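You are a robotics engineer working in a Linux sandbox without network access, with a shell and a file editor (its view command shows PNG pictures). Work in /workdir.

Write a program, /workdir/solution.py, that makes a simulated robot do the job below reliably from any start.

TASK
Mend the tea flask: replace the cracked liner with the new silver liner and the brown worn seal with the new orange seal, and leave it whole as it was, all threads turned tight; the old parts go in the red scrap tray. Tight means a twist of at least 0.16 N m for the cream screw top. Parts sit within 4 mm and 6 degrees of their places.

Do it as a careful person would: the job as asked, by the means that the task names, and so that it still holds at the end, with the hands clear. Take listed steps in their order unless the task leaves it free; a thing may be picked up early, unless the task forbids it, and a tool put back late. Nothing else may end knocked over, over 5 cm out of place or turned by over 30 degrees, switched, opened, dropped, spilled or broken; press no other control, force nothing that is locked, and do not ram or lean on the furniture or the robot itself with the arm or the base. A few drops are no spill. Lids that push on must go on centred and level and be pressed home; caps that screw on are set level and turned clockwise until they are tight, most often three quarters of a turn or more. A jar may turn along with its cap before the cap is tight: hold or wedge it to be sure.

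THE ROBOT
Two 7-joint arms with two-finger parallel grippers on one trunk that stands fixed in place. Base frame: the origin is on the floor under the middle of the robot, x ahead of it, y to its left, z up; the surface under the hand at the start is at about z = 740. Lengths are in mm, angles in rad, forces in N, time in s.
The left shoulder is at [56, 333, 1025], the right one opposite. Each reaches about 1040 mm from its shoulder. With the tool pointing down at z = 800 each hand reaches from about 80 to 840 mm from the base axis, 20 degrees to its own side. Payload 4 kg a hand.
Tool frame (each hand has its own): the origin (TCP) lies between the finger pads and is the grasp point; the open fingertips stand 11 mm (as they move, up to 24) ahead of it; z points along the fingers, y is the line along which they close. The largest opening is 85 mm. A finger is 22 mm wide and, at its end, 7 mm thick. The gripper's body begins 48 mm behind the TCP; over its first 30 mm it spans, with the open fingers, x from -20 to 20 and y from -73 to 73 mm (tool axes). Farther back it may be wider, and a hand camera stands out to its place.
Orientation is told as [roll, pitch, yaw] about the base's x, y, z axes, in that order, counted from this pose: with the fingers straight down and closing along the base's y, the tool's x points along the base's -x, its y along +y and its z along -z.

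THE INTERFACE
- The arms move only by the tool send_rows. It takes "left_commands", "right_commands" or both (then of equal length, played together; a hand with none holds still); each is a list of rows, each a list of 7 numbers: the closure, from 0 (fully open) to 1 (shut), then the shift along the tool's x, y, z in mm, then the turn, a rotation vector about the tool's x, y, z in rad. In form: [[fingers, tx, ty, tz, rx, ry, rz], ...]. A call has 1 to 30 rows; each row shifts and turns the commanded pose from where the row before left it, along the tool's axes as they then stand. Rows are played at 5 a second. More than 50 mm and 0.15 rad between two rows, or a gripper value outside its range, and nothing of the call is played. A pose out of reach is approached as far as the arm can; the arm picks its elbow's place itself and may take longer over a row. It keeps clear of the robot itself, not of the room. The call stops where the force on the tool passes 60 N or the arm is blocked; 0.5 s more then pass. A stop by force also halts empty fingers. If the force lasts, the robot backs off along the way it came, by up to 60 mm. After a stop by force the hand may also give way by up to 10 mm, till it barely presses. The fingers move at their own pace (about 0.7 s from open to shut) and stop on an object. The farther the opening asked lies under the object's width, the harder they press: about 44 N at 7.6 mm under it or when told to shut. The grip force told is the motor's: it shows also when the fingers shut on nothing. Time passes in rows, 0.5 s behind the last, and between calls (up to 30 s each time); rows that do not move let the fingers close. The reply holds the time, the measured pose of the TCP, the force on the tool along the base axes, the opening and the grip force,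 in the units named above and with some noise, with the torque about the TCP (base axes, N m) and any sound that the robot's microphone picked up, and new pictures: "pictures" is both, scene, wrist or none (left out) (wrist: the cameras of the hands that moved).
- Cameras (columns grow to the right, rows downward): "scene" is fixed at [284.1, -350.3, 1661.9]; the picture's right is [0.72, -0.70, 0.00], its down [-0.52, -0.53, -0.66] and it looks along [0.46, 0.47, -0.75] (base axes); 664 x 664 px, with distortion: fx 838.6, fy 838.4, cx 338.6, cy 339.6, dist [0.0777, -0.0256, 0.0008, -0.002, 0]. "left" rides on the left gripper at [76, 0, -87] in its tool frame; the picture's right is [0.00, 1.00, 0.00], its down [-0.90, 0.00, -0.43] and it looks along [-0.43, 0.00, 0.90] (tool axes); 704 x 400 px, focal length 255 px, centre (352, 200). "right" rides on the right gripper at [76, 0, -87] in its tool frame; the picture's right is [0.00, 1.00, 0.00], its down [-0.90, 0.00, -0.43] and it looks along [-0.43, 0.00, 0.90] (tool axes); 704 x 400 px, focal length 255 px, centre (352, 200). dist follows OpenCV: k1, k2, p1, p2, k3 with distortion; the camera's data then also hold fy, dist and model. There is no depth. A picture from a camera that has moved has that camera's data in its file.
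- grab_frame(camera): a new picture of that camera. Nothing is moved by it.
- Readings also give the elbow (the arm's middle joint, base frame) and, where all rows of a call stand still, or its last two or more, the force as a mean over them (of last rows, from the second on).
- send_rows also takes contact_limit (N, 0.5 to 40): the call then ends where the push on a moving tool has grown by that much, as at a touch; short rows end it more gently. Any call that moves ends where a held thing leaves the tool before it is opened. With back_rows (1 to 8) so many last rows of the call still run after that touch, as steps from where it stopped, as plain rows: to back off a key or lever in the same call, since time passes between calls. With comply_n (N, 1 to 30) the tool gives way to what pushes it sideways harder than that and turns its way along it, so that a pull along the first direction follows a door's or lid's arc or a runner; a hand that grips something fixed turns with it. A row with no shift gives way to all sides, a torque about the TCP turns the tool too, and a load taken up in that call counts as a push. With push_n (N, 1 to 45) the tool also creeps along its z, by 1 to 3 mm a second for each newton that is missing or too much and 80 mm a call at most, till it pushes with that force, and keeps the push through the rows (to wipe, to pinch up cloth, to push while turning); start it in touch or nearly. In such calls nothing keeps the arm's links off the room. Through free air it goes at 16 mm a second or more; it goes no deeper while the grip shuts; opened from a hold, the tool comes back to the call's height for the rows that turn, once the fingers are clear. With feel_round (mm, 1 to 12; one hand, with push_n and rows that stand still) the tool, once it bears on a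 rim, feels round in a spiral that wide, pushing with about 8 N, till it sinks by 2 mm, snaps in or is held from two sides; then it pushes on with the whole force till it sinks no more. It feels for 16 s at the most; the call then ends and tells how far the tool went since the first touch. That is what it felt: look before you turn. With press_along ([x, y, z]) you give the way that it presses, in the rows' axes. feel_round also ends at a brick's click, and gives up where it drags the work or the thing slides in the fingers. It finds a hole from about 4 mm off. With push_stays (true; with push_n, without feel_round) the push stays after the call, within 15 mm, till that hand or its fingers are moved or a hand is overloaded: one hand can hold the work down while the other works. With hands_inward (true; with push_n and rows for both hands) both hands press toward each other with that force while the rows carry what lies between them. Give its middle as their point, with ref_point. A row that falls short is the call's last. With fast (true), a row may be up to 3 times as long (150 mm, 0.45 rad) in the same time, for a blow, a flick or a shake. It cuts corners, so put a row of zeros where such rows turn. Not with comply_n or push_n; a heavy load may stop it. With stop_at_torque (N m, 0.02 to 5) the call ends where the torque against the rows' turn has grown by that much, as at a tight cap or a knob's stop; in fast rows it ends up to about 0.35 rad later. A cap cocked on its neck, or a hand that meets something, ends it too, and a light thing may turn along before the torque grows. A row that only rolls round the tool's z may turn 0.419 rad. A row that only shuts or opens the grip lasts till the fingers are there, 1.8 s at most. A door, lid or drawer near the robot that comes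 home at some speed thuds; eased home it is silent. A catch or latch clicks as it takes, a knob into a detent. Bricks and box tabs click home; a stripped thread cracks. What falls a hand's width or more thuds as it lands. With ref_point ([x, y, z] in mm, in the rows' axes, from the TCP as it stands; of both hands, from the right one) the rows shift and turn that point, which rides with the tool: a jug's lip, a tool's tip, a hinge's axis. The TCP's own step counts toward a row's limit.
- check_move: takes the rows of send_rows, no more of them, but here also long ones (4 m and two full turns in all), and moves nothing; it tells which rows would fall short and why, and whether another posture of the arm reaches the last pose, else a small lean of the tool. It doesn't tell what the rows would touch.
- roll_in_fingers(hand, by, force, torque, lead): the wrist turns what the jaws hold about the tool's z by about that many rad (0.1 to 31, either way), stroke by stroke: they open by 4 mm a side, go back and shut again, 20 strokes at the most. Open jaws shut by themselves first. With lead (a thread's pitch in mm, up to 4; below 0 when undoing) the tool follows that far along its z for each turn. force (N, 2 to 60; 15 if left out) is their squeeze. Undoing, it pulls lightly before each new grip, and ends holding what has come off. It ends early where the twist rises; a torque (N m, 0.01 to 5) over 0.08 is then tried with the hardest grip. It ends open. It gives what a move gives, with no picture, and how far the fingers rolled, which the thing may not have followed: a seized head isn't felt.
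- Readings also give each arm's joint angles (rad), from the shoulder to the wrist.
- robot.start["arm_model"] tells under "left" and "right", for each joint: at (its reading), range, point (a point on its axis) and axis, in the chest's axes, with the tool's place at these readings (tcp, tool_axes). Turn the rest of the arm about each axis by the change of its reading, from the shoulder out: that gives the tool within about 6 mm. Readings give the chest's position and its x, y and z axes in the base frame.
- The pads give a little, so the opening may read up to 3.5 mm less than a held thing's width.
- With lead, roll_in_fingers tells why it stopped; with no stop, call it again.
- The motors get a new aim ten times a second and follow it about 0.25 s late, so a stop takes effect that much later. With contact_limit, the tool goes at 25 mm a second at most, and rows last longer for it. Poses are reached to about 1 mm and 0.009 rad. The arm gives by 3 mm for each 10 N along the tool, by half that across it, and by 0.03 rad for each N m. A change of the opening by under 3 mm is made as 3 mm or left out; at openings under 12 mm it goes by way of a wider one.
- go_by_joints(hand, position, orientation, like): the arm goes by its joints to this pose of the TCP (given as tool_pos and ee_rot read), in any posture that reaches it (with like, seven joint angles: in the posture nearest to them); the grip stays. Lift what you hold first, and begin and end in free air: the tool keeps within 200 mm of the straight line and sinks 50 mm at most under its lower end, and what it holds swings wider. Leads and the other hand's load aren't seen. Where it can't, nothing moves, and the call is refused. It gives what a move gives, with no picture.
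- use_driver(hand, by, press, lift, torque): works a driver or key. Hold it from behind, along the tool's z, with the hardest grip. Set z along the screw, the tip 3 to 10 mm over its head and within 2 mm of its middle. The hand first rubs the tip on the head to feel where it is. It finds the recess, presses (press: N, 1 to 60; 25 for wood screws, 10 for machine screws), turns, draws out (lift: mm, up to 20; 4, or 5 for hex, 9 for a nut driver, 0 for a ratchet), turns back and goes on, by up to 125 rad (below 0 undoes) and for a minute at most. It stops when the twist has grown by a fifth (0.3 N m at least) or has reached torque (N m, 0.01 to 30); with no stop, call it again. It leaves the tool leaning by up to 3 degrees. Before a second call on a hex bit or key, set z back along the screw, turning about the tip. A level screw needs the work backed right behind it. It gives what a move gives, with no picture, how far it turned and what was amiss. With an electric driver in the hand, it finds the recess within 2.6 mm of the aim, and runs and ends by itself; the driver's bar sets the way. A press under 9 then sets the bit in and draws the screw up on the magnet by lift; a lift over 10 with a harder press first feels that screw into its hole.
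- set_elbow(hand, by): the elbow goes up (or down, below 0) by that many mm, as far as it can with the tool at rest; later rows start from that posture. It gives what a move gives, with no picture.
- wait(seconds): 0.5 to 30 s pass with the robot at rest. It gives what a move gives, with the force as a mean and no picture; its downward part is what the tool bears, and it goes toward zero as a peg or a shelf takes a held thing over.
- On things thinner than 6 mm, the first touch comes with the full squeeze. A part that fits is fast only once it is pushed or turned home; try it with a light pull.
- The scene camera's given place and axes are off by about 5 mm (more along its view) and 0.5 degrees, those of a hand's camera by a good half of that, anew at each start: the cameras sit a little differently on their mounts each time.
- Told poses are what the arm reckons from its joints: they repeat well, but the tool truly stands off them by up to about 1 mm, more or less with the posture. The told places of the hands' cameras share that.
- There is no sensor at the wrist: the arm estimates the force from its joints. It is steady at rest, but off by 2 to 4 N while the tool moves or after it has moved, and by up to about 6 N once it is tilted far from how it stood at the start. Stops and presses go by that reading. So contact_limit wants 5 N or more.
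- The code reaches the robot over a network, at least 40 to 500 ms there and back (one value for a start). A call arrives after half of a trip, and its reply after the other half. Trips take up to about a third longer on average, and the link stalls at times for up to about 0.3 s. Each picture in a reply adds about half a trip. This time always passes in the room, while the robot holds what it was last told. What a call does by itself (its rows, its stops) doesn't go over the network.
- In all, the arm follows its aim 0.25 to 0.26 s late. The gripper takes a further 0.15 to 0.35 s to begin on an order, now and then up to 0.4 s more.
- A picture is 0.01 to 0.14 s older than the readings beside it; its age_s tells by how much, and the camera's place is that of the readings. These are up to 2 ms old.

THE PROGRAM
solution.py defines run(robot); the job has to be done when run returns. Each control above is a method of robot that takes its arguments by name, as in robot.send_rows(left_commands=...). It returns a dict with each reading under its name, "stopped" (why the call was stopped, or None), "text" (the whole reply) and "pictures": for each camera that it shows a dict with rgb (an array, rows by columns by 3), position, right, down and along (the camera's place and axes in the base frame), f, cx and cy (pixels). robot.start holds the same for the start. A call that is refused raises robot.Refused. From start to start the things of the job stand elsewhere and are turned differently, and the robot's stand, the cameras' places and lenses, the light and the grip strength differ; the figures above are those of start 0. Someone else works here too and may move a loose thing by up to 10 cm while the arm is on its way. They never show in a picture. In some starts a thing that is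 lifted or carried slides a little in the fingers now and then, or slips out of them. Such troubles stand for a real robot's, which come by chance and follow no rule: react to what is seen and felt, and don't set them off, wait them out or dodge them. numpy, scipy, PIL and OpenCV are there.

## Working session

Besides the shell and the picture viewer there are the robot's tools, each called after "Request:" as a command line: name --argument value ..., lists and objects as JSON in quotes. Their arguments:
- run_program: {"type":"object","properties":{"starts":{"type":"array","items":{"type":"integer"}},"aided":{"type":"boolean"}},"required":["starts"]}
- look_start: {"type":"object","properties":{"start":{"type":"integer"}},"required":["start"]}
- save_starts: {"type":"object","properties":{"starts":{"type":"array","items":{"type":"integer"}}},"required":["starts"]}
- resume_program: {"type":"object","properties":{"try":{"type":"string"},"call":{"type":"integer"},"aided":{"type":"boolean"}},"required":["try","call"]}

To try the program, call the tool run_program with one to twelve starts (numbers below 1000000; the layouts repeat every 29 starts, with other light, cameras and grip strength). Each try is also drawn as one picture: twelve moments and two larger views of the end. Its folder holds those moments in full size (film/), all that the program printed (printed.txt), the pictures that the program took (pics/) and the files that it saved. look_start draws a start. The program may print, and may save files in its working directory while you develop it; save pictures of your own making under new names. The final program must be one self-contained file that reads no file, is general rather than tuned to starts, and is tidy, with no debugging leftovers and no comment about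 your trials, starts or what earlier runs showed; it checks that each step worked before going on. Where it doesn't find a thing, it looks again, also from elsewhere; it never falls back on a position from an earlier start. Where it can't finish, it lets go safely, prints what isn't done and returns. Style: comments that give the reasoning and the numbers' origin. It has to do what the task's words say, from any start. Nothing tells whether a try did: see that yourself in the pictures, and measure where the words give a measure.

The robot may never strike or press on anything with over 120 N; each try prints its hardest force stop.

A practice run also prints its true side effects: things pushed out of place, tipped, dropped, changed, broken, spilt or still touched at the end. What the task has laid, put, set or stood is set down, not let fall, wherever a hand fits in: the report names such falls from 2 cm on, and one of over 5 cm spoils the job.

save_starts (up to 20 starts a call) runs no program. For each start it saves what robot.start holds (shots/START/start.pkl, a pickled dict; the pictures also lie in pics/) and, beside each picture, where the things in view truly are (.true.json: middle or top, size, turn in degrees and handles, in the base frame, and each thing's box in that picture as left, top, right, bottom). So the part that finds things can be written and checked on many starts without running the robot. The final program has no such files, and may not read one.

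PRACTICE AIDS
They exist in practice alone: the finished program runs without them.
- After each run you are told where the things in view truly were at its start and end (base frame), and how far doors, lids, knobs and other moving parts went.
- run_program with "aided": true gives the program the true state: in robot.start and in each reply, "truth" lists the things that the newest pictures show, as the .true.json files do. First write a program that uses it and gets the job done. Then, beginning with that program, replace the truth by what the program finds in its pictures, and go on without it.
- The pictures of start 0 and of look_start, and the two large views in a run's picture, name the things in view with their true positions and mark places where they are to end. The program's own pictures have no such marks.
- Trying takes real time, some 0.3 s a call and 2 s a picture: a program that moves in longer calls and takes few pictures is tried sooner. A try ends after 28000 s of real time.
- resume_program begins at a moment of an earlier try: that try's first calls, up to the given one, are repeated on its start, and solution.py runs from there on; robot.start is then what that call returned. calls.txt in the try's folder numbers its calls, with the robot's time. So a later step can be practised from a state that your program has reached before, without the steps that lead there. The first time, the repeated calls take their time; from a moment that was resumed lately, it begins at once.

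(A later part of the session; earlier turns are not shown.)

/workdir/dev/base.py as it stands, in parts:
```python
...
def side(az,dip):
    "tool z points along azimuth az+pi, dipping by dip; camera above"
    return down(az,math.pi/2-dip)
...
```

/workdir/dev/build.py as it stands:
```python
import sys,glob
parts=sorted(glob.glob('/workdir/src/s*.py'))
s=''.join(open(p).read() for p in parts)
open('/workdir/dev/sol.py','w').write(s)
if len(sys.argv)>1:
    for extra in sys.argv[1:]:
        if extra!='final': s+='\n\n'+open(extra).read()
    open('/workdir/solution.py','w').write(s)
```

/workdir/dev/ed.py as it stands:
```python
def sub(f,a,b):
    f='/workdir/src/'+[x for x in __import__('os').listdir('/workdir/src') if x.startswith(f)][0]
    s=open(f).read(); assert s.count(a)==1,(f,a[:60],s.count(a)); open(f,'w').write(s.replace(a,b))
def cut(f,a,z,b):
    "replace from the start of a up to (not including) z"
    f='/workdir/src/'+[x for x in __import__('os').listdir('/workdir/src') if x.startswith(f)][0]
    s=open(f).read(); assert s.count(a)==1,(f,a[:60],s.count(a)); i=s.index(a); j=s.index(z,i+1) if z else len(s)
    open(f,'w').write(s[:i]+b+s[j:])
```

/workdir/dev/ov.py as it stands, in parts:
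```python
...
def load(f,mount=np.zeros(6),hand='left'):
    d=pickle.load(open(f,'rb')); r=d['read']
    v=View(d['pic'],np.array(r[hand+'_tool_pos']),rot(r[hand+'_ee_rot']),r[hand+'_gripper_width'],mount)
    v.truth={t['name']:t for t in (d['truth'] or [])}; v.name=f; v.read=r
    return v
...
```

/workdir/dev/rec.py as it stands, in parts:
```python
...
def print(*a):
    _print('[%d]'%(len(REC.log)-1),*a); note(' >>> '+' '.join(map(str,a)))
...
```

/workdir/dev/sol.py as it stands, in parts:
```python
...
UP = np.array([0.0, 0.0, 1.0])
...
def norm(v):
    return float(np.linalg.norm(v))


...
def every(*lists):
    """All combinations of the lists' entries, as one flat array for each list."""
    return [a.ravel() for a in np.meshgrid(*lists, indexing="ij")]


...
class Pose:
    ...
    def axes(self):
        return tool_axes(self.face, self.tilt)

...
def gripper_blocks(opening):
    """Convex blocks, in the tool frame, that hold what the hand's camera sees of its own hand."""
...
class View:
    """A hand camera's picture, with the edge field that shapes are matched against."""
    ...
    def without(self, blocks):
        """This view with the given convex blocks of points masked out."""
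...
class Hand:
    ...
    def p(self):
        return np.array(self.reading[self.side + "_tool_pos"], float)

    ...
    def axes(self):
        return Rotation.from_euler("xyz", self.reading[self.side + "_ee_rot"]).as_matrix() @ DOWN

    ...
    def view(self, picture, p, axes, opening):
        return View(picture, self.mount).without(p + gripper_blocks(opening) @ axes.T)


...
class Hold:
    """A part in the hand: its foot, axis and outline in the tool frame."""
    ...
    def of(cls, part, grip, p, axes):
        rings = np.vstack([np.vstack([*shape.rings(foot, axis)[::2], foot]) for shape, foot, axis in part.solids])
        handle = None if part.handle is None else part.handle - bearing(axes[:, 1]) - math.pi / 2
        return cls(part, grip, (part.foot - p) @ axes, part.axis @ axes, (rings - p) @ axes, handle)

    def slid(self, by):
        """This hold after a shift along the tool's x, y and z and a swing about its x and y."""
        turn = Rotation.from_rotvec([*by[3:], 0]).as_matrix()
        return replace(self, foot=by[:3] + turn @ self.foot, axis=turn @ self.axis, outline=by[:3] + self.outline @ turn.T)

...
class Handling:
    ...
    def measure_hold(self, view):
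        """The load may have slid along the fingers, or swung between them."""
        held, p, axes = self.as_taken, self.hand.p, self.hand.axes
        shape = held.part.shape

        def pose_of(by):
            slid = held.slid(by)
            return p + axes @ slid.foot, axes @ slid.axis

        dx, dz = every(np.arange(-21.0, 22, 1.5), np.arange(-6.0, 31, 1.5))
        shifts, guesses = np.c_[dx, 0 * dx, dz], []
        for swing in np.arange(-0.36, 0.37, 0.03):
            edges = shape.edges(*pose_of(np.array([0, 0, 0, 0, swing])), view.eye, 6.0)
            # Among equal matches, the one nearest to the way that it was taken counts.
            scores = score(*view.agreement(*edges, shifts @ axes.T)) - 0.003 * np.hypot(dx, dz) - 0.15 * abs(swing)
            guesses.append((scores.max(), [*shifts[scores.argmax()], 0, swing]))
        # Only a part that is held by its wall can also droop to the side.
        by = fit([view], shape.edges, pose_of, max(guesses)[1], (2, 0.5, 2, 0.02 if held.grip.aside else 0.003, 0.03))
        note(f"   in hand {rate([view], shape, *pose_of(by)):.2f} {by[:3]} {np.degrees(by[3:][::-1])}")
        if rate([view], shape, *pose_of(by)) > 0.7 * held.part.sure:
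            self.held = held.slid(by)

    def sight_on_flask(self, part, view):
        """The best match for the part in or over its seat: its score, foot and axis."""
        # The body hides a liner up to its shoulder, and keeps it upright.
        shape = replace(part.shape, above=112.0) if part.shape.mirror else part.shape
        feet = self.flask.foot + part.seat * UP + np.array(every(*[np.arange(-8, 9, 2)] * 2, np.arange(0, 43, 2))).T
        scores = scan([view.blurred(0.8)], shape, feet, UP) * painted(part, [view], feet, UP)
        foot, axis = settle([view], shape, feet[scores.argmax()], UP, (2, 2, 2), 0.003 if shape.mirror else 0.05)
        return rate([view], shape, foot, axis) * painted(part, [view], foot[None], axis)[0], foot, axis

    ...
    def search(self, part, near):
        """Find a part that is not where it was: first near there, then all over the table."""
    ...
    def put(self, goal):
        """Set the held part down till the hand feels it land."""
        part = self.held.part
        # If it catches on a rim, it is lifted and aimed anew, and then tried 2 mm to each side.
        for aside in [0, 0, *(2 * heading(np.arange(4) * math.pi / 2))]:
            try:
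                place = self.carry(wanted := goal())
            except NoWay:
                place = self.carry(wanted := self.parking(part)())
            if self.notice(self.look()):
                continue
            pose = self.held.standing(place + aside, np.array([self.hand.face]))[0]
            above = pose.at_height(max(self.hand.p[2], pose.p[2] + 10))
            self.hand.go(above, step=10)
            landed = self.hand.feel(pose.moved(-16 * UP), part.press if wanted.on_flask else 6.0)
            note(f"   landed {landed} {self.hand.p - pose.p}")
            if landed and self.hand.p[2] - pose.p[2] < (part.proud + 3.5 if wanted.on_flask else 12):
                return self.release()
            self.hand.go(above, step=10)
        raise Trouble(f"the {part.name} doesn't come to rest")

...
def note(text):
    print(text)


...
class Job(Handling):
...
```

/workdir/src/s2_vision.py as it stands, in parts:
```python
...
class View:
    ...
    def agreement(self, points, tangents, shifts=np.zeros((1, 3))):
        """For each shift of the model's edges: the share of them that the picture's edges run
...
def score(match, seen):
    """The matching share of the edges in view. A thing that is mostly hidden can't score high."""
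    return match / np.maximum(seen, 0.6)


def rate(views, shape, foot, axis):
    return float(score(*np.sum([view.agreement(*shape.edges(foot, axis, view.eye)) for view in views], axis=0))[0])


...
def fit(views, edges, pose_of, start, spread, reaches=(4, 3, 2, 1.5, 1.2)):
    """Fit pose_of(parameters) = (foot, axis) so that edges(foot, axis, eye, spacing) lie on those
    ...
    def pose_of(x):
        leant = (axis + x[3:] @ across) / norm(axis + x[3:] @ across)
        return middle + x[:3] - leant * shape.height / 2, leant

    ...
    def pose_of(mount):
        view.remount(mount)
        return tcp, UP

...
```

```bash
cd /workdir; cat > dev/holdtest.py <<'E'
import sys; sys.path.insert(0,'/workdir/dev')
from lg import *
import sol, types
np.set_printoptions(precision=1,suppress=True)
sol.note=lambda t:None
S=pickle.load(open('/tmp/hold.pkl','rb'))
class FakeRobot:
    start={'left_gripper_width':85,'right_gripper_width':85,'left_ee_rot':[0,0,0],'right_ee_rot':[0,0,0],'left_tool_pos':[0,0,0],'right_tool_pos':[0,0,0],'pictures':{'left':None}}
job=sol.Job(FakeRobot())
P={p.name:p for p in (job.old_liner,job.new_liner,job.old_seal,job.new_seal,job.collar,job.top,job.cup)}
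out=[]
only=sys.argv[2:] 
k0=int(sys.argv[1])
for k,s in enumerate(S):
    (name,foot,axis),(p0,A0,w0),call=s['taken']
    if only and name not in only: continue
    if k0>=0 and k%2!=k0: continue
    part=P[name]; axis=axis/norm(axis)
    if axis[2]>0.9: axis=UP.copy()
    grip=min([g for g in (part.grip,part.lying_grip,part.flask_grip) if g],key=lambda g:abs(g.width-w0))
    sw=A0[:,1]; ax=axis-(axis@sw)*sw; ax/=norm(ax); part.axis=ax; part.foot=foot-((foot-p0)@sw+grip.aside)*sw
    job.held=job.as_taken=Hold.of(part,grip,p0,A0)
    pic=dict(s['pic']); pic['rgb']=cv2.imdecode(pic['rgb'],cv2.IMREAD_UNCHANGED); p,A,w=s['hand']
    job.hand=types.SimpleNamespace(p=p,axes=A)
    v=View(pic,s['mount']).without(p+gripper_blocks(w)@A.T)
    job.measure_hold(v)
    r=[]
    for h in (job.as_taken,job.held):
        f,a=p+A@h.foot,A@h.axis
        mid=f+a*part.shape.height/2
        r.append((A.T@(mid-np.array(s['truth']['centre'])),np.degrees(np.arccos(min(1,a[2]))),f,a))
    out.append(dict(k=k,run=s['run'],i=s['i'],name=name,lying=axis[2]<0.9,taken=r[0],now=r[1],tilt=s['truth'].get('tilt',0),g=A.T@-UP,truth=s['truth'],swing=np.degrees(np.arccos(min(1,job.as_taken.axis@job.held.axis)))))
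pickle.dump(out,open('/tmp/ht%d.pkl'%k0,'wb'))
E
cat > dev/holdrep.py <<'E'
import pickle,numpy as np,sys
np.set_printoptions(precision=1,suppress=True)
o=sorted(pickle.load(open('/tmp/ht0.pkl','rb'))+pickle.load(open('/tmp/ht1.pkl','rb')),key=lambda r:r['k'])
names=sorted({(r['name'],r['lying']) for r in o})
med={}
for n in names:
    R=[r for r in o if (r['name'],r['lying'])==n]
    e=np.array([r['now'][0] for r in R]); t=np.array([r['taken'][0] for r in R]); med[n]=np.median(e,0)
    print(n,len(R),'now med',med[n],'sd',e.std(0),'| taken med',np.median(t,0),'sd',t.std(0),'| tilt err %.1f (taken %.1f)'%(np.sqrt(np.mean([(r['now'][1]-r['tilt'])**2 for r in R])),np.sqrt(np.mean([(r['taken'][1]-r['tilt'])**2 for r in R]))))
for r in o:
    e=r['now'][0]-med[r['name'],r['lying']]
    if np.linalg.norm(e)>3 or abs(r['now'][1]-r['tilt'])>3:
        print(r['k'],r['run'],r['i'],r['name'],'err',e,'taken err',r['taken'][0]-med[r['name'],r['lying']],'tilt %.1f true %.1f taken %.1f'%(r['now'][1],r['tilt'],r['taken'][1]),'g',r['g'])
E
time (python3 dev/holdtest.py 0 & python3 dev/holdtest.py 1; wait); python3 dev/holdrep.py; python3 -c "
import pickle
o=pickle.load(open('/tmp/ht0.pkl','rb'))
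for r in o[:3]: print(r['truth'])"
```

```text
('collar', np.False_) 126 now med [-0.3  0.  -0.5] sd [0.6 0.6 0.8] | taken med [ 0.  -0.1 -0.6] sd [0.7 0.6 0.8] | tilt err 0.4 (taken 0.4)
('cracked liner', np.False_) 60 now med [ 0.7  0.1 -0.7] sd [1.7 0.6 0.9] | taken med [ 0.7 -0.1 -2. ] sd [0.7 0.6 0.8] | tilt err 1.0 (taken 0.4)
('cup', np.False_) 124 now med [-0.5  0.1 -0.3] sd [0.9 0.5 0.7] | taken med [-0.4 -0.1 -0.1] sd [0.8 0.6 0.7] | tilt err 1.4 (taken 0.3)
('new liner', np.False_) 85 now med [-0.8 -0.  -0.5] sd [1.6 0.7 2.4] | taken med [-0.5 -0.  -0.1] sd [1.4 0.6 0.9] | tilt err 2.3 (taken 0.5)
('new liner', np.True_) 4 now med [-0.1 -0.   0. ] sd [0.3 0.2 0.9] | taken med [ 0.7 -0.1  0. ] sd [0.4 0.4 0.2] | tilt err 0.3 (taken 0.1)
('new seal', np.False_) 67 now med [-0.4 -0.1 -0.2] sd [0.7 0.5 0.7] | taken med [0.  0.2 0.2] sd [0.8 0.5 0.7] | tilt err 0.7 (taken 1.1)
('screw top', np.False_) 125 now med [-0.3 -0.  -5.6] sd [10.1  0.5  8.3] | taken med [-0.1 -0.1 -5.6] sd [ 0.8  0.5 10.3] | tilt err 4.8 (taken 0.5)
('worn seal', np.False_) 68 now med [-0.6 -0.2  0.1] sd [0.6 0.5 0.8] | taken med [-0.2  0.1 -0.3] sd [0.7 0.5 1. ] | tilt err 1.2 (taken 1.8)
2 /033_start1 55 screw top err [-0.8  0.7 10.6] taken err [ 0.1  0.5 17.9] tilt 0.8 true 1.0 taken 0.4 g [ 0. -0.  1.]
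3 /033_start1 59 screw top err [ 0.8 -0.8 18.1] taken err [ 0.8 -0.8 18.1] tilt 0.1 true 1.0 taken 0.1 g [-0.  0.  1.]
10 /033_start1 139 new liner err [-3.2 -1.   2.9] taken err [ 0.3 -0.9  0.4] tilt 1.1 true 0.0 taken 0.1 g [-0. -0.  1.]
20 033_start14 54 screw top err [ 0.3 -0.3 16.2] taken err [ 0.5  0.  16.4] tilt 1.7 true 1.0 taken 0.4 g [0. 0. 1.]
21 033_start14 57 screw top err [-27.2  -0.    9.5] taken err [ 1.1  0.7 16.5] tilt 10.3 true 1.0 taken 0.5 g [0. 0. 1.]
44 /033_start7 75 screw top err [-0.8  0.6 10.4] taken err [-0.4  0.4 16.9] tilt 0.4 true 0.0 taken 0.4 g [ 0. -0.  1.]
45 /033_start7 78 screw top err [-1.7  0.9  4.1] taken err [ 0.1  0.7 17.3] tilt 2.7 true 1.0 taken 0.5 g [-0.  0.  1.]
64 /034_start1 54 screw top err [-0.8  0.9 23.4] taken err [-0.8  0.9 23.4] tilt 0.1 true 1.0 taken 0.1 g [ 0. -0.  1.]
65 /034_start1 58 screw top err [-0.2 -0.5 23.6] taken err [-0.2 -0.5 23.6] tilt 0.4 true 1.0 taken 0.4 g [-0.  0.  1.]
72 /034_start1 138 new liner err [-3.4 -1.   2.9] taken err [ 0.1 -0.6  0.1] tilt 1.2 true 0.0 taken 0.1 g [-0. -0.  1.]
84 034_start10 54 screw top err [ 0.5  0.7 16.5] taken err [ 0.3  0.4 21.3] tilt 0.6 true 1.0 taken 0.0 g [0. 0. 1.]
85 034_start10 58 screw top err [-29.1   0.7  14.1] taken err [ 2.   0.2 20.8] tilt 12.3 true 0.0 taken 0.1 g [ 0. -0.  1.]
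101 034_start10 223 cup err [ 2.9 -0.9 -1.5] taken err [ 0.9 -1.   0.1] tilt 5.6 true 0.0 taken 0.2 g [ 0. -0.  1.]
104 034_start12 54 screw top err [ 0.1 -0.2 17.2] taken err [-0.4  0.4 22.5] tilt 1.7 true 1.0 taken 0.4 g [0. 0. 1.]
105 034_start12 58 screw top err [-29.2   0.6  15.4] taken err [-0.   0.3 22.5] tilt 11.7 true 1.0 taken 0.6 g [-0.  0.  1.]
110 034_start12 122 cracked liner err [ 2.9 -0.8 -0.1] taken err [ 0.1 -0.8 -1.9] tilt 2.8 true 1.0 taken 0.4 g [-0.4 -0.   0.9]
112 034_start12 137 new liner err [-2.9  0.   1. ] taken err [0.3 0.1 0.5] tilt 1.6 true 0.0 taken 0.1 g [-0.2 -0.   1. ]
124 034_start13 55 screw top err [ 1.9  0.1 10.1] taken err [ 1.6 -0.  17.9] tilt 0.6 true 1.0 taken 0.5 g [-0. -0.  1.]
125 034_start13 59 screw top err [-0.6  1.1  8.7] taken err [ 0.3  0.8 18. ] tilt 1.7 true 0.0 taken 0.5 g [ 0. -0.  1.]
130 034_start13 106 cracked liner err [ 7.1  0.8 -3.7] taken err [-2.4  0.5 -0.1] tilt 4.6 true 1.0 taken 0.2 g [-0. -0.  1.]
131 034_start13 108 cracked liner err [-2.5 -1.6  1.3] taken err [-2.5 -1.5  0.4] tilt 3.6 true 4.0 taken 3.9 g [ 0.1 -0.   1. ]
132 034_start13 122 new liner err [-1.8  2.   3.6] taken err [-2.9  1.5 -0.6] tilt 1.2 true 0.0 taken 0.1 g [-0.4 -0.   0.9]
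145 034_start15 18 cup err [ 1.5 -0.5 -1.5] taken err [ 0.2 -0.3 -0.5] tilt 5.7 true 1.0 taken 0.6 g [0. 0. 1.]
146 034_start15 54 screw top err [-0.5 -0.2 14. ] taken err [-1.2 -0.4 22. ] tilt 0.5 true 1.0 taken 0.1 g [0. 0. 1.]
147 034_start15 58 screw top err [-28.6  -0.2  22.8] taken err [-1.4 -0.5 22. ] tilt 12.5 true 1.0 taken 0.4 g [0. 0. 1.]
166 /034_start2 56 screw top err [-0.1  0.  16.6] taken err [-0.1  0.1 17.2] tilt 1.6 true 0.0 taken 0.4 g [-0.  0.  1.]
167 /034_start2 60 screw top err [-2.2  0.   5.2] taken err [ 0.1 -0.  17. ] tilt 3.1 true 1.0 taken 0.7 g [-0.  0.  1.]
188 /034_start3 71 screw top err [ 1.   0.1 17.9] taken err [ 0.3  0.  22. ] tilt 1.2 true 0.0 taken 0.0 g [0. 0. 1.]
189 /034_start3 75 screw top err [-1.1  0.3 14.6] taken err [-1.3  0.1 21.7] tilt 0.5 true 0.0 taken 0.3 g [-0. -0.  1.]
196 /034_start3 155 new liner err [-3.2 -0.   1.7] taken err [-1.5  0.   1. ] tilt 1.1 true 0.0 taken 0.2 g [-0. -0.  1.]
208 /034_start6 56 screw top err [-0.5  0.6  9.2] taken err [-1.1  0.7 16.3] tilt 1.0 true 1.0 taken 0.1 g [-0. -0.  1.]
209 /034_start6 60 screw top err [-27.3  -0.3   7.8] taken err [-0.4 -0.7 15.7] tilt 11.5 true 0.0 taken 0.7 g [-0.  0.  1.]
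211 /034_start6 76 worn seal err [-0.4 -1.2 -0.7] taken err [ 0.7 -0.7  1.3] tilt 3.2 true 11.0 taken 0.5 g [-0.  0.  1.]
228 036_start16 54 screw top err [-0.1 -0.1 18. ] taken err [ 0.4  0.1 23. ] tilt 0.8 true 0.0 taken 0.4 g [ 0. -0.  1.]
229 036_start16 58 screw top err [ 0.8  1.  22.1] taken err [ 0.8  1.  22.1] tilt 0.1 true 0.0 taken 0.1 g [0. 0. 1.]
249 036_start17 54 screw top err [0.9 0.4 9.5] taken err [ 0.9  0.2 16.8] tilt 0.5 true 0.0 taken 0.0 g [-0.  0.  1.]
250 036_start17 58 screw top err [-28.8  -0.8  10.1] taken err [ 0.3 -0.4 16.6] tilt 10.9 true 0.0 taken 0.2 g [-0. -0.  1.]
257 036_start17 120 new liner err [-2.7 -0.4  1.6] taken err [-0.4 -0.5  0.4] tilt 1.2 true 1.0 taken 0.4 g [0. 0. 1.]
269 036_start18 55 screw top err [-1.6 -0.4  7.6] taken err [-0.2 -0.3 16.4] tilt 4.2 true 1.0 taken 0.1 g [-0. -0.  1.]
270 036_start18 59 screw top err [-29.5   0.3   8.5] taken err [-0.8  0.1 15.7] tilt 10.6 true 0.0 taken 0.4 g [-0.  0.  1.]
275 036_start18 106 cracked liner err [ 3.5 -0.  -0.9] taken err [-0.4 -0.2 -1.5] tilt 2.1 true 0.0 taken 0.1 g [-0.4  0.   0.9]
277 036_start18 121 new liner err [-3.  -0.1 -0.2] taken err [-1.1 -0.1  0.2] tilt 1.7 true 0.0 taken 0.1 g [-0.2  0.   1. ]
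289 036_start19 54 screw top err [ 1.   0.5 17.1] taken err [-0.4  0.3 22.7] tilt 0.8 true 0.0 taken 0.3 g [-0.  0.  1.]
290 036_start19 58 screw top err [-29.8   0.1  16.2] taken err [-1.2  0.5 22.8] tilt 11.4 true 0.0 taken 0.1 g [ 0. -0.  1.]
313 036_start20 54 screw top err [ 0.2 -0.3 17. ] taken err [-0.4 -0.5 22.2] tilt 1.6 true 1.0 taken 0.1 g [-0.  0.  1.]
314 036_start20 58 screw top err [-28.   -0.3  14.2] taken err [ 0.4 -0.2 22. ] tilt 11.0 true 1.0 taken 0.2 g [-0.  0.  1.]
333 036_start21 54 screw top err [ 0.  -0.4 18.3] taken err [-1.  -0.1 22. ] tilt 0.8 true 0.0 taken 0.1 g [ 0. -0.  1.]
334 036_start21 58 screw top err [-26.3   0.4  14.3] taken err [-1.   0.  21.8] tilt 15.3 true 0.0 taken 0.5 g [ 0. -0.  1.]
339 036_start21 124 cracked liner err [ 4.1 -1.  -0.9] taken err [-0.3 -0.3 -2. ] tilt 2.5 true 1.0 taken 0.4 g [-0.4 -0.   0.9]
351 036_start22 16 cup err [-2.   0.2  0.3] taken err [-0.3  0.1  0.1] tilt 5.7 true 0.0 taken 0.1 g [-0.1 -0.   1. ]
353 036_start22 54 screw top err [ 0.  -0.1 17.2] taken err [ 0.1 -0.3 16.9] tilt 1.4 true 1.0 taken 0.2 g [-0. -0.  1.]
354 036_start22 58 screw top err [-33.3  -0.6   7.9] taken err [ 0.6 -0.1 17.1] tilt 22.3 true 1.0 taken 0.2 g [-0. -0.  1.]
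358 036_start22 123 cracked liner err [ 3.  -0.5 -0.7] taken err [-0.6 -0.9 -1.8] tilt 2.1 true 0.0 taken 0.1 g [-0.4  0.   0.9]
374 036_start23 54 screw top err [ 0.4 -0.3 16.9] taken err [ 0.2 -0.1 17.4] tilt 1.9 true 1.0 taken 0.1 g [ 0. -0.  1.]
375 036_start23 57 screw top err [-0.   0.8 17.2] taken err [-0.   0.8 17.2] tilt 0.2 true 1.0 taken 0.2 g [ 0. -0.  1.]
396 036_start24 54 screw top err [-1.2 -0.1 15.6] taken err [-1.2 -0.2 20.3] tilt 1.5 true 1.0 taken 0.1 g [-0.  0.  1.]
397 036_start24 58 screw top err [ 0.5 -0.2 12.9] taken err [ 2.  -0.9 20.6] tilt 1.5 true 0.0 taken 0.4 g [-0.  0.  1.]
404 036_start24 121 new liner err [ 1.5 -0.6 -4.4] taken err [-0.7 -0.8  0.3] tilt 2.8 true 0.0 taken 0.1 g [-0.3  0.   1. ]
416 036_start25 54 screw top err [ 1.  -0.4 10.3] taken err [ 0.5 -0.4 16.2] tilt 0.2 true 0.0 taken 0.1 g [ 0. -0.  1.]
417 036_start25 58 screw top err [0.8 0.3 9.6] taken err [ 0.7  0.3 15.8] tilt 0.8 true 0.0 taken 0.3 g [0. 0. 1.]
424 036_start25 120 new liner err [ 0.1  0.2 -3.5] taken err [-0.2  0.2  0.4] tilt 2.7 true 0.0 taken 0.1 g [-0.3 -0.   1. ]
436 036_start26 54 screw top err [ 0.7 -0.8 18.8] taken err [ 0.2 -0.1 23.6] tilt 0.2 true 1.0 taken 0.1 g [-0. -0.  1.]
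437 036_start26 58 screw top err [-28.8   1.   17.7] taken err [-0.7  0.9 23.1] tilt 13.9 true 1.0 taken 0.3 g [-0. -0.  1.]
444 036_start26 120 new liner err [-3.3  0.8  2.4] taken err [-0.9  0.5  0.5] tilt 0.9 true 0.0 taken 0.1 g [-0. -0.  1.]
456 036_start27 54 screw top err [ 0.3  0.1 16.9] taken err [-0.5  0.2 23. ] tilt 0.4 true 1.0 taken 0.1 g [-0.  0.  1.]
457 036_start27 58 screw top err [-28.1   0.   18.9] taken err [-0.4 -0.4 23.3] tilt 15.3 true 1.0 taken 0.7 g [0. 0. 1.]
464 036_start27 136 new liner err [-1.2 -0.7 -7.3] taken err [ 0.4 -0.   0.6] tilt 7.5 true 0.0 taken 0.1 g [-0.2  0.   1. ]
472 038_start27 54 screw top err [ 1.4  0.1 10.8] taken err [ 0.   0.1 17.7] tilt 0.5 true 1.0 taken 0.1 g [-0. -0.  1.]
473 038_start27 58 screw top err [-29.2   1.3  11.4] taken err [-0.7  0.7 17.5] tilt 10.8 true 1.0 taken 0.3 g [ 0. -0.  1.]
480 038_start27 136 new liner err [-1.5 -1.2 -7.5] taken err [ 0.3 -0.4  0.1] tilt 7.1 true 0.0 taken 0.0 g [-0.2  0.   1. ]
481 038_start27 138 new liner err [-4.1 -0.5 -5.8] taken err [ 0.1 -0.3  0.4] tilt 0.9 true 7.0 taken 7.0 g [-0.3  0.   0.9]
482 038_start27 140 new liner err [-1.7  0.3  2.7] taken err [0.1 0.2 0.6] tilt 8.0 true 8.0 taken 7.8 g [-0.3  0.   0.9]
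497 038_start28 55 screw top err [0.1 0.3 9.2] taken err [-0.4  0.1 16.1] tilt 0.5 true 1.0 taken 0.0 g [-0. -0.  1.]
498 038_start28 59 screw top err [-25.3   0.5   7.8] taken err [-0.2  0.1 16.4] tilt 13.5 true 1.0 taken 0.3 g [-0.  0.  1.]
507 038_start28 141 new liner err [-3.4  0.9 -5.2] taken err [0.5 0.8 0.1] tilt 0.4 true 8.0 taken 7.6 g [-0.3 -0.   0.9]
508 038_start28 151 new liner err [-1.2  0.9 -7.4] taken err [0.8 0.8 0.7] tilt 0.9 true 6.0 taken 7.6 g [-0.3 -0.   0.9]
514 038_start28 182 new liner err [-2.9  0.  -9.2] taken err [ 2.8 -0.  -2.4] tilt 11.5 true 1.0 taken 0.3 g [ 0. -0.  1.]
517 038_start28 199 new liner err [-1.9  0.4 -5.7] taken err [ 2.8  0.7 -1.6] tilt 8.0 true 1.0 taken 0.2 g [ 0. -0.  1.]
534 038_start29 54 screw top err [0.1 0.6 9.1] taken err [-0.6  0.6 15.7] tilt 0.4 true 0.0 taken 0.1 g [ 0. -0.  1.]
535 038_start29 58 screw top err [-0.3 -1.1 16. ] taken err [-0.3 -1.1 16. ] tilt 0.3 true 0.0 taken 0.3 g [ 0. -0.  1.]
556 038_start29 250 cup err [ 2.2 -0.4 -1.2] taken err [ 0.3 -0.6  0.5] tilt 5.8 true 0.0 taken 0.3 g [0. 0. 1.]
559 038_start33 55 screw top err [ 0.3  0.4 16.7] taken err [-0.1 -0.1 21.3] tilt 0.9 true 0.0 taken 0.3 g [-0.  0.  1.]
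560 038_start33 59 screw top err [-28.2  -0.9  13.7] taken err [ 0.3 -0.4 20.6] tilt 9.2 true 1.0 taken 0.5 g [-0.  0.  1.]
565 038_start33 124 cracked liner err [ 3.1 -0.   0. ] taken err [-0.4 -0.3 -1.6] tilt 2.6 true 1.0 taken 0.3 g [-0.4  0.   0.9]
567 038_start33 139 new liner err [-3.8 -0.2  1.4] taken err [-0.4 -0.5  0.1] tilt 2.2 true 0.0 taken 0.1 g [-0.  0.  1.]
584 038_start34 54 screw top err [ 0.2  0.5 16. ] taken err [ 0.1  0.3 17.3] tilt 1.5 true 0.0 taken 0.0 g [0. 0. 1.]
585 038_start34 58 screw top err [-28.6  -0.8  12.4] taken err [ 0.8 -0.4 18.1] tilt 12.6 true 0.0 taken 0.1 g [0. 0. 1.]
592 038_start34 120 new liner err [-0.5 -0.2 -3.1] taken err [ 0.1 -0.2  0.4] tilt 3.4 true 0.0 taken 0.1 g [-0.3  0.   1. ]
607 038_start37 16 cup err [ 3.1 -0.4 -0.2] taken err [ 1.7 -0.8  0.8] tilt 5.4 true 0.0 taken 0.3 g [0. 0. 1.]
608 038_start37 18 cup err [ 2.4  0.1 -0.4] taken err [1.1 0.1 0.7] tilt 0.5 true 5.0 taken 4.9 g [-0.1  0.   1. ]
609 038_start37 54 screw top err [-2.   0.5 22.1] taken err [-2.   0.5 22.1] tilt 0.3 true 1.0 taken 0.3 g [0. 0. 1.]
610 038_start37 58 screw top err [-27.5  -0.6  18.3] taken err [ 0.4 -0.7 21.4] tilt 13.2 true 1.0 taken 0.1 g [0. 0. 1.]
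630 038_start37 232 cup err [ 2.5 -1.  -1. ] taken err [ 0.9 -1.   0.4] tilt 5.9 true 1.0 taken 0.7 g [0. 0. 1.]
634 038_start40 54 screw top err [-1.5 -0.1  5.5] taken err [-0.3 -0.5 16.4] tilt 2.4 true 0.0 taken 0.1 g [ 0. -0.  1.]
635 038_start40 58 screw top err [ 0.3 -0.2 16.4] taken err [-0.1 -0.  17.1] tilt 2.2 true 0.0 taken 0.1 g [0. 0. 1.]
658 038_start40 283 cup err [ 2.1 -0.5 -1.2] taken err [ 0.7 -0.6  0.2] tilt 5.3 true 0.0 taken 0.2 g [ 0. -0.  1.]
{'name': 'teal flask cup', 'centre': [672.0, 28.0, 968.0], 'size': [58.0, 58.0, 46.0], 'yaw': -95.0, 'tilt': 0, 'foot_top_z': [944.0, 991.0]}
{'name': 'cream screw top', 'centre': [470.0, 118.0, 933.0], 'size': [101.0, 101.0, 85.0], 'yaw': -60.0, 'tilt': 1, 'foot_top_z': [889.0, 977.0]}
{'name': 'brown worn seal', 'centre': [469.0, 121.0, 924.0], 'size': [51.0, 51.0, 14.0], 'yaw': -88.0, 'tilt': 1, 'foot_top_z': [916.0, 932.0]}
real	1m10.695s
user	2m12.624s
sys	0m3.732s
```

```bash
cd /workdir; cat > dev/holdrep.py <<'E'
import pickle,numpy as np,sys
np.set_printoptions(precision=1,suppress=True)
o=sorted(pickle.load(open('/tmp/ht0.pkl','rb'))+pickle.load(open('/tmp/ht1.pkl','rb')),key=lambda r:r['k'])
o=[r for r in o if not (r['name']=='screw top' and r['i']<85)]
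names=sorted({(r['name'],bool(r['lying'])) for r in o})
med={}
for n in names:
    R=[r for r in o if (r['name'],r['lying'])==n]
    e=np.array([r['now'][0] for r in R]); t=np.array([r['taken'][0] for r in R]); med[n]=np.median(e,0)
    print(n,len(R),'now med',med[n],'sd',e.std(0),'| taken sd',t.std(0),'| tilt err %.1f (taken %.1f)'%(np.sqrt(np.mean([(r['now'][1]-r['tilt'])**2 for r in R])),np.sqrt(np.mean([(r['taken'][1]-r['tilt'])**2 for r in R]))))
key=sys.argv[1] if len(sys.argv)>1 else 'now'
for r in o:
    m=med[r['name'],r['lying']]; e=r[key][0]-m
    if np.linalg.norm(e)>3 or abs(r[key][1]-r['tilt'])>3:
        print(r['k'],r['run'],r['i'],r['name'],'err',r['now'][0]-m,'taken err',r['taken'][0]-m,'tilt %.1f true %.1f taken %.1f'%(r['now'][1],r['tilt'],r['taken'][1]))
E
python3 dev/holdrep.py taken | tail -n +9; cat dev/slips.py | head -30; ls runs | wc -l
```

```text
0 /033_start1 16 cup err [-0.7 -0.9  1.3] taken err [-3.2 -1.   2.3] tilt 0.1 true 0.0 taken 0.0
62 /034_start1 16 cup err [-0.5 -0.8  1.4] taken err [-3.  -0.5  2.2] tilt 0.3 true 1.0 taken 0.2
63 /034_start1 18 cup err [-0.   0.2  1.7] taken err [-2.8 -0.1  1.6] tilt 9.0 true 9.0 taken 8.9
132 034_start13 122 new liner err [-1.8  2.   3.6] taken err [-2.9  1.5 -0.6] tilt 1.2 true 0.0 taken 0.1
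133 034_start13 124 new liner err [0.3 1.1 1.3] taken err [-2.9  0.9  0.2] tilt 1.8 true 1.0 taken 1.0
154 034_start15 122 new liner err [-0.8  0.7  1.2] taken err [-3.8  0.2 -0.1] tilt 0.4 true 1.0 taken 0.3
155 034_start15 124 new liner err [ 0.8 -0.9 -1. ] taken err [-3.7 -0.5 -0.8] tilt 1.8 true 2.0 taken 1.6
190 /034_start3 89 worn seal err [-0.1  0.1  0.6] taken err [0.6 0.3 0.4] tilt 1.6 true 4.0 taken 0.1
191 /034_start3 91 worn seal err [-0.4 -0.   0.3] taken err [-0.1  0.2  0.1] tilt 2.0 true 4.0 taken 0.2
211 /034_start6 76 worn seal err [-0.4 -1.2 -0.7] taken err [ 0.7 -0.7  1.3] tilt 3.2 true 11.0 taken 0.5
214 /034_start6 123 cracked liner err [ 0.6 -0.8 -1. ] taken err [ 0.5 -1.3 -2.7] tilt 0.3 true 0.0 taken 0.1
361 036_start22 140 new liner err [ 0.9 -0.5 -0.2] taken err [ 0.3 -0.2 -3.7] tilt 1.6 true 1.0 taken 0.3
378 036_start23 84 worn seal err [-0.7 -0.1 -0.3] taken err [-0.1  0.7  0.3] tilt 2.2 true 4.0 taken 0.8
399 036_start24 75 worn seal err [-0.6 -0.7 -2.5] taken err [-0.9 -0.5 -2.9] tilt 0.6 true 1.0 taken 0.8
514 038_start28 182 new liner err [-2.9  0.  -9.2] taken err [ 2.8 -0.  -2.4] tilt 11.5 true 1.0 taken 0.3
515 038_start28 184 new liner err [ 0.3 -0.2  0.2] taken err [ 2.6  0.3 -2. ] tilt 11.7 true 12.0 taken 13.2
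516 038_start28 186 new liner err [ 0.6  0.7 -0.4] taken err [ 2.8  1.  -2.1] tilt 0.6 true 1.0 taken 1.8
517 038_start28 199 new liner err [-1.9  0.4 -5.7] taken err [ 2.8  0.7 -1.6] tilt 8.0 true 1.0 taken 0.2
518 038_start28 201 new liner err [ 0.4 -0.9 -0.2] taken err [ 2.6 -0.1 -1.4] tilt 11.3 true 11.0 taken 12.0
617 038_start37 121 new liner err [0.4 0.  1.1] taken err [-2.8 -0.9  1.4] tilt 0.4 true 0.0 taken 0.0
import sys; sys.path.insert(0,'/workdir/dev')
from lg import *
np.set_printoptions(precision=0,suppress=True)
for d in sorted(sum([glob.glob('/workdir/runs/%s*'%a) for a in sys.argv[1:]],[])):
    try:
        if 'left the tool' not in open(d+'/notes.txt').read(): continue
        log=pickle.load(open(d+'/log.pkl','rb'))
    except FileNotFoundError: continue
    for i,(n,kw,r) in enumerate(log):
        if isinstance(r,dict) and 'left the tool' in (r.get('stopped') or ''):
            k=i-1
            while 'left_tool_pos' not in log[k][2]: k-=1
            q=log[k][2]; p=np.array(q['left_tool_pos'])
            ts=[t for t in q.get('truth') or [] if 'centre' in t]
            t=min(ts,key=lambda t:np.linalg.norm(np.array(t['centre'])-p)) if ts else {}
            after=[(u['centre'],u.get('tilt')) for j in range(i,min(i+5,len(log))) for u in log[j][2].get('truth') or [] if u['name']==t.get('name')]
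            print(d[-11:],i,r['stopped'][11:17],'of',len(kw.get('left_commands',[])),'from',p,'to',np.array(r['left_tool_pos']),t.get('name'),t.get('centre'),'->',after[-1:], [l for l in r['text'].split('\n') if 'heard' in l])
87
```

```bash
cd /workdir; python3 - <<'E'
import sys; sys.path.insert(0,'/workdir/dev')
from ed import *
cut('s5','        dx, dz = every(np.arange(-21.0','    def sight_on_flask','''        dx, dz = every(np.arange(-21.0, 22, 1.5), np.arange(-6.0, 31, 1.5))
        shifts, guesses = np.c_[dx, 0 * dx, dz], []
        # A mirror has many false edges, so a match counts for less the less its weight explains it.
        down = np.maximum(shifts @ -axes[2], 0)
        doubt = 0.003 * down + 0.012 * np.linalg.norm(shifts + np.outer(down, axes[2]), axis=1)
        for swing in 0.03 * np.arange(-12, 13):
            edges = shape.edges(*pose_of(np.array([0, 0, 0, 0, swing])), view.eye, 6.0)
            scores = score(*view.agreement(*edges, shifts @ axes.T)) - doubt - abs(swing)
            guesses.append((scores.max(), [*shifts[scores.argmax()], 0, swing]))
        # Only a part that is held by its wall can also droop to the side.
        spread = (2, 0.5, 2, 0.02, 0.02) if held.grip.aside else (1.5, 0.5, 1.5, 0.003, 0.008)
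        by = fit([view], shape.edges, pose_of, max(guesses)[1], spread)
        note(f"   in hand {rate([view], shape, *pose_of(by)):.2f} {by[:3]} {np.degrees(by[3:][::-1])}")
        if rate([view], shape, *pose_of(by)) > 0.7 * held.part.sure:
            self.held = held.slid(by)

''')
s=open('dev/holdtest.py').read()
s=s.replace("only=sys.argv[2:] ","only=sys.argv[3:]; SL=float(sys.argv[2])")
s=s.replace("    job.hand=types","    job.as_taken=job.held=job.held.slid(np.r_[A.T@UP*SL,0,0])\n    job.hand=types")
s=s.replace("    if only and","    if name=='screw top' and s['i']<85: continue\n    if only and")
open('dev/holdtest.py','w').write(s)
E
python3 dev/build.py; (python3 dev/holdtest.py 0 0 & python3 dev/holdtest.py 1 0; wait); python3 dev/holdrep.py | cut -c1-170 | head -40;  (python3 dev/holdtest.py 0 12 & python3 dev/holdtest.py 1 12; wait); python3 dev/holdrep.py | cut -c1-170 | head -24
```

```text
('collar', False) 126 now med [-0.3  0.  -0.5] sd [0.6 0.6 0.8] | taken sd [0.7 0.6 0.8] | tilt err 0.4 (taken 0.4)
('cracked liner', False) 60 now med [ 0.5  0.2 -0.8] sd [1.3 0.6 0.8] | taken sd [0.7 0.6 0.8] | tilt err 0.7 (taken 0.4)
('cup', False) 124 now med [-0.5  0.1 -0.3] sd [0.7 0.5 0.7] | taken sd [0.8 0.6 0.7] | tilt err 0.4 (taken 0.3)
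('new liner', False) 85 now med [-0.4 -0.1 -0.5] sd [1.4 0.7 1. ] | taken sd [1.4 0.6 0.9] | tilt err 0.7 (taken 0.5)
('new liner', True) 4 now med [-0.2 -0.   0.1] sd [0.1 0.5 2.7] | taken sd [0.4 0.4 0.2] | tilt err 0.2 (taken 0.1)
('new seal', False) 67 now med [-0.4 -0.1 -0.1] sd [0.7 0.5 0.8] | taken sd [0.8 0.5 0.7] | tilt err 0.7 (taken 1.1)
('screw top', False) 65 now med [-0.2 -0.1 -6.9] sd [0.6 0.5 0.6] | taken sd [0.7 0.5 0.8] | tilt err 0.4 (taken 0.3)
('worn seal', False) 68 now med [-0.6 -0.2  0.1] sd [0.6 0.5 0.8] | taken sd [0.7 0.5 1. ] | tilt err 1.2 (taken 1.8)
10 /033_start1 139 new liner err [-3.1 -1.   2.9] taken err [-0.1 -0.8  0.4] tilt 0.8 true 0.0 taken 0.1
72 /034_start1 138 new liner err [-3.9 -0.9  2.8] taken err [-0.3 -0.5  0.1] tilt 1.4 true 0.0 taken 0.1
110 034_start12 122 cracked liner err [ 3.1 -0.8 -0.2] taken err [ 0.3 -0.8 -1.8] tilt 2.7 true 1.0 taken 0.4
112 034_start12 137 new liner err [-3.3  0.1  0.9] taken err [-0.1  0.1  0.5] tilt 1.6 true 0.0 taken 0.1
131 034_start13 108 cracked liner err [-2.3 -1.6  1.3] taken err [-2.3 -1.5  0.4] tilt 3.7 true 4.0 taken 3.9
132 034_start13 122 new liner err [-2.3  2.   3.8] taken err [-3.2  1.6 -0.6] tilt 1.3 true 0.0 taken 0.1
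184 /034_start3 17 new liner err [-0.  -1.   5.7] taken err [ 1.2 -0.3  0.1] tilt 90.0 true 90.0 taken 89.9
196 /034_start3 155 new liner err [-3.6  0.1  1.6] taken err [-1.8  0.1  1. ] tilt 1.2 true 0.0 taken 0.2
211 /034_start6 76 worn seal err [-0.4 -1.3 -0.6] taken err [ 0.7 -0.7  1.3] tilt 2.8 true 11.0 taken 0.5
257 036_start17 120 new liner err [-3.1 -0.3  1.6] taken err [-0.8 -0.4  0.4] tilt 1.4 true 1.0 taken 0.4
339 036_start21 124 cracked liner err [ 4.3 -1.  -1.2] taken err [-0.1 -0.3 -1.9] tilt 2.3 true 1.0 taken 0.4
358 036_start22 123 cracked liner err [ 3.2 -0.5 -0.6] taken err [-0.4 -0.9 -1.7] tilt 2.1 true 0.0 taken 0.1
444 036_start26 120 new liner err [-3.5  0.9  2.4] taken err [-1.3  0.6  0.5] tilt 0.8 true 0.0 taken 0.1
464 036_start27 136 new liner err [-3.3  0.5  0.5] taken err [0.1 0.1 0.6] tilt 2.2 true 0.0 taken 0.1
480 038_start27 136 new liner err [-3.7 -0.2  0.1] taken err [-0.1 -0.3  0.1] tilt 2.1 true 0.0 taken 0.0
482 038_start27 140 new liner err [-2.1  0.4  2.6] taken err [-0.3  0.2  0.6] tilt 8.0 true 8.0 taken 7.8
565 038_start33 124 cracked liner err [ 3.3 -0.1 -0. ] taken err [-0.2 -0.3 -1.6] tilt 2.5 true 1.0 taken 0.3
('collar', False) 126 now med [-0.3  0.  -0.5] sd [0.6 0.6 0.8] | taken sd [0.8 0.6 0.8] | tilt err 0.4 (taken 0.4)
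('cracked liner', False) 60 now med [ 0.5  0.2 -0.7] sd [1.1 0.6 0.7] | taken sd [2.4 0.6 0.6] | tilt err 0.7 (taken 0.4)
('cup', False) 124 now med [-0.5  0.1 -0.3] sd [0.7 0.5 0.7] | taken sd [1.1 0.6 0.8] | tilt err 0.4 (taken 0.3)
('new liner', False) 85 now med [-0.3 -0.  -0.6] sd [1.5 0.7 1.3] | taken sd [2.  0.6 0.9] | tilt err 1.1 (taken 0.5)
('new liner', True) 4 now med [ 0.   0.1 -0.2] sd [0.6 0.2 0.6] | taken sd [6.9 0.4 5.3] | tilt err 0.5 (taken 0.1)
('new seal', False) 67 now med [-0.4 -0.1 -0.2] sd [0.7 0.5 0.8] | taken sd [0.8 0.5 0.7] | tilt err 0.7 (taken 1.1)
('screw top', False) 65 now med [-0.2 -0.1 -6.9] sd [0.6 0.5 0.6] | taken sd [0.6 0.5 0.8] | tilt err 0.4 (taken 0.3)
('worn seal', False) 68 now med [-0.6 -0.2  0.1] sd [0.6 0.5 0.8] | taken sd [0.7 0.5 1. ] | tilt err 1.2 (taken 1.8)
10 /033_start1 139 new liner err [-3.8 -1.   2.9] taken err [ -0.2  -0.8 -11.5] tilt 1.3 true 0.0 taken 0.1
72 /034_start1 138 new liner err [-3.9 -1.   2.8] taken err [ -0.3  -0.6 -11.8] tilt 1.4 true 0.0 taken 0.1
110 034_start12 122 cracked liner err [ 3.1 -0.8 -0.2] taken err [  5.1  -0.7 -12.9] tilt 2.7 true 1.0 taken 0.4
112 034_start12 137 new liner err [-3.4  0.   1. ] taken err [  2.2   0.1 -11.2] tilt 1.6 true 0.0 taken 0.1
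131 034_start13 108 cracked liner err [-2.3 -1.6  1.2] taken err [ -3.   -1.5 -11.6] tilt 3.7 true 4.0 taken 3.9
132 034_start13 122 new liner err [-2.2  1.9  1.5] taken err [  1.4   1.6 -11.6] tilt 0.5 true 0.0 taken 0.1
196 /034_start3 155 new liner err [-3.7  0.   1.7] taken err [ -1.9   0.1 -10.9] tilt 1.2 true 0.0 taken 0.2
211 /034_start6 76 worn seal err [-0.4 -1.2 -0.6] taken err [  0.8  -0.8 -10.7] tilt 3.0 true 11.0 taken 0.5
236 036_start16 136 new liner err [-2.7  0.1  1.7] taken err [ -0.6   0.3 -11. ] tilt 1.3 true 0.0 taken 0.2
257 036_start17 120 new liner err [-3.2 -0.4  1.7] taken err [ -0.9  -0.6 -11.5] tilt 1.4 true 1.0 taken 0.4
277 036_start18 121 new liner err [-3.5 -0.1 -0.2] taken err [  0.8  -0.1 -11.5] tilt 1.7 true 0.0 taken 0.1
358 036_start22 123 cracked liner err [ 3.  -0.9 -0.2] taken err [  4.3  -0.9 -12.9] tilt 2.3 true 0.0 taken 0.1
424 036_start25 120 new liner err [-0.4  0.1 -3.1] taken err [  2.9   0.2 -11. ] tilt 2.5 true 0.0 taken 0.1
444 036_start26 120 new liner err [-3.6  0.8  2.5] taken err [ -1.4   0.6 -11.4] tilt 0.8 true 0.0 taken 0.1
464 036_start27 136 new liner err [-3.4  0.4  0.6] taken err [  2.3  -0.  -11.1] tilt 2.2 true 0.0 taken 0.1
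480 038_start27 136 new liner err [-2.  -1.2 -7.3] taken err [  2.2  -0.4 -11.6] tilt 7.1 true 0.0 taken 0.0
```

```bash
cd /workdir; python3 - <<'E'
import sys; sys.path.insert(0,'/workdir/dev')
from ed import *
sub('s5','''            self.held = held.slid(by)

''','''            # Of a mirror, a shift under 6 mm is more likely an error of the measurement.
            self.held = held if shape.mirror and norm(by[:3]) < 6 else held.slid(by)

''')
sub('s5',"(part.proud + 3.5 if wanted.on_flask else 12)","(part.proud + 3.5 if wanted.on_flask and part.proud else 12)")
E
python3 dev/build.py; (python3 dev/holdtest.py 0 0 "new liner" "cracked liner" & python3 dev/holdtest.py 1 0 "new liner" "cracked liner"; wait); python3 dev/holdrep.py | cut -c1-170 | head -40; grep -h "landed" runs/03[468]*/notes.txt | wc -l; python3 - <<'E'
import glob,re,numpy as np
acc={}
for d in sorted(glob.glob('/workdir/runs/03[3468]*')):
    step=None
    for l in open(d+'/notes.txt'):
        if '==' in l: step=l.split('==')[1].strip()
        m=re.search(r'landed (\w+) \[(.*)\]',l)
        if m: acc.setdefault(step,[]).append(float(m.group(2).split()[2]) if m.group(1)=='True' else np.nan)
        m=re.search(r'off \[(.*)\] lean (\S+)',l)
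        if m: acc.setdefault(step+' OFF',[]).append([float(x) for x in m.group(1).split()]+[float(m.group(2))])
np.set_printoptions(precision=1,suppress=True,linewidth=200)
for k,v in acc.items():
    v=np.array(v)
    if v.ndim==1: print(k,len(v),np.nanpercentile(v,[0,10,50,90,100]))
    else:
        v=v[np.hypot(v[:,0],v[:,1])<15]; print(k,len(v),'xy',np.percentile(np.hypot(v[:,0],v[:,1]),[50,90,100]),'z',np.percentile(v[:,2],[0,10,50,90,100]),'lean',np.percentile(v[:,3],[50,90,100]))
E
```

```text
('cracked liner', False) 60 now med [ 0.7 -0.1 -2. ] sd [0.7 0.6 0.8] | taken sd [0.7 0.6 0.8] | tilt err 0.4 (taken 0.4)
('new liner', False) 85 now med [-0.5 -0.  -0.1] sd [1.4 0.6 0.9] | taken sd [1.4 0.6 0.9] | tilt err 0.5 (taken 0.5)
('new liner', True) 4 now med [ 0.7 -0.1  0. ] sd [0.4 0.4 0.2] | taken sd [0.4 0.4 0.2] | tilt err 0.1 (taken 0.1)
131 034_start13 108 cracked liner err [-2.5 -1.2  1.6] taken err [-2.5 -1.2  1.6] tilt 3.9 true 4.0 taken 3.9
132 034_start13 122 new liner err [-3.1  1.6 -1. ] taken err [-3.1  1.6 -1. ] tilt 0.1 true 0.0 taken 0.1
133 034_start13 124 new liner err [-3.2  0.9 -0.2] taken err [-3.2  0.9 -0.2] tilt 1.0 true 1.0 taken 1.0
154 034_start15 122 new liner err [-4.   0.3 -0.4] taken err [-4.   0.3 -0.4] tilt 0.3 true 1.0 taken 0.3
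155 034_start15 124 new liner err [-4.  -0.5 -1.1] taken err [-4.  -0.5 -1.1] tilt 1.6 true 2.0 taken 1.6
361 036_start22 140 new liner err [ 0.1 -0.2 -4.1] taken err [ 0.1 -0.2 -4.1] tilt 0.3 true 1.0 taken 0.3
514 038_start28 182 new liner err [ 2.6 -0.  -2.8] taken err [ 2.6 -0.  -2.8] tilt 0.3 true 1.0 taken 0.3
515 038_start28 184 new liner err [ 2.3  0.3 -2.4] taken err [ 2.3  0.3 -2.4] tilt 13.2 true 12.0 taken 13.2
516 038_start28 186 new liner err [ 2.5  1.  -2.5] taken err [ 2.5  1.  -2.5] tilt 1.8 true 1.0 taken 1.8
517 038_start28 199 new liner err [ 2.5  0.7 -2. ] taken err [ 2.5  0.7 -2. ] tilt 0.2 true 1.0 taken 0.2
617 038_start37 121 new liner err [-3.1 -0.9  1. ] taken err [-3.1 -0.9  1. ] tilt 0.0 true 0.0 taken 0.0
348
take the cup off 30 [-1.1 -0.4  0.4  1.5  3.9]
get hold of the flask 30 [0.  0.4 0.9 1.6 2. ]
take the screw top off 30 [0.  0.4 1.1 1.8 2. ]
scrap the worn seal 52 [-0.7  0.   0.6  2.1  9.4]
take the collar off 29 [-1.  -0.4  0.7  1.4  2.4]
scrap the cracked liner 30 [-0.2  0.3  1.4  2.8 10.5]
put the new liner in OFF 35 xy [ 1.7  4.  10.2] z [-0.4  0.4  1.2  2.9 44.8] lean [0.  0.1 0.1]
put the new liner in 38 [ -1.4  -0.3   0.6   2.3 105.1]
put the collar back OFF 30 xy [1.2 1.8 2.4] z [-1.  -0.3  0.6  1.3  1.7] lean [0.5 1.1 1.2]
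put the collar back 30 [-1.2 -0.8 -0.1  0.9 26.9]
fit the new seal OFF 68 xy [1.8 2.9 8.5] z [0.4 1.1 1.6 2.5 7.2] lean [ 0.6  1.3 13.1]
fit the new seal 31 [-0.4  0.   2.7  4.8  9.2]
screw the top on tight OFF 57 xy [0.4 0.8 1.4] z [-0.1  0.4  7.6  9.1 10. ] lean [0.2 0.4 0.5]
screw the top on tight 29 [ 7.3  8.2  9.   9.7 10.2]
stand the flask back 28 [0.  0.6 1.1 1.4 1.6]
put the cup on OFF 28 xy [1.3 2.2 2.8] z [-1.8 -1.2  0.   0.6  1.3] lean [0.4 0.9 1.1]
put the cup on 28 [-1.1 -0.7  0.   1.   3.1]
stand the new liner up 2 [-0.9 -0.8 -0.6 -0.4 -0.3]
```

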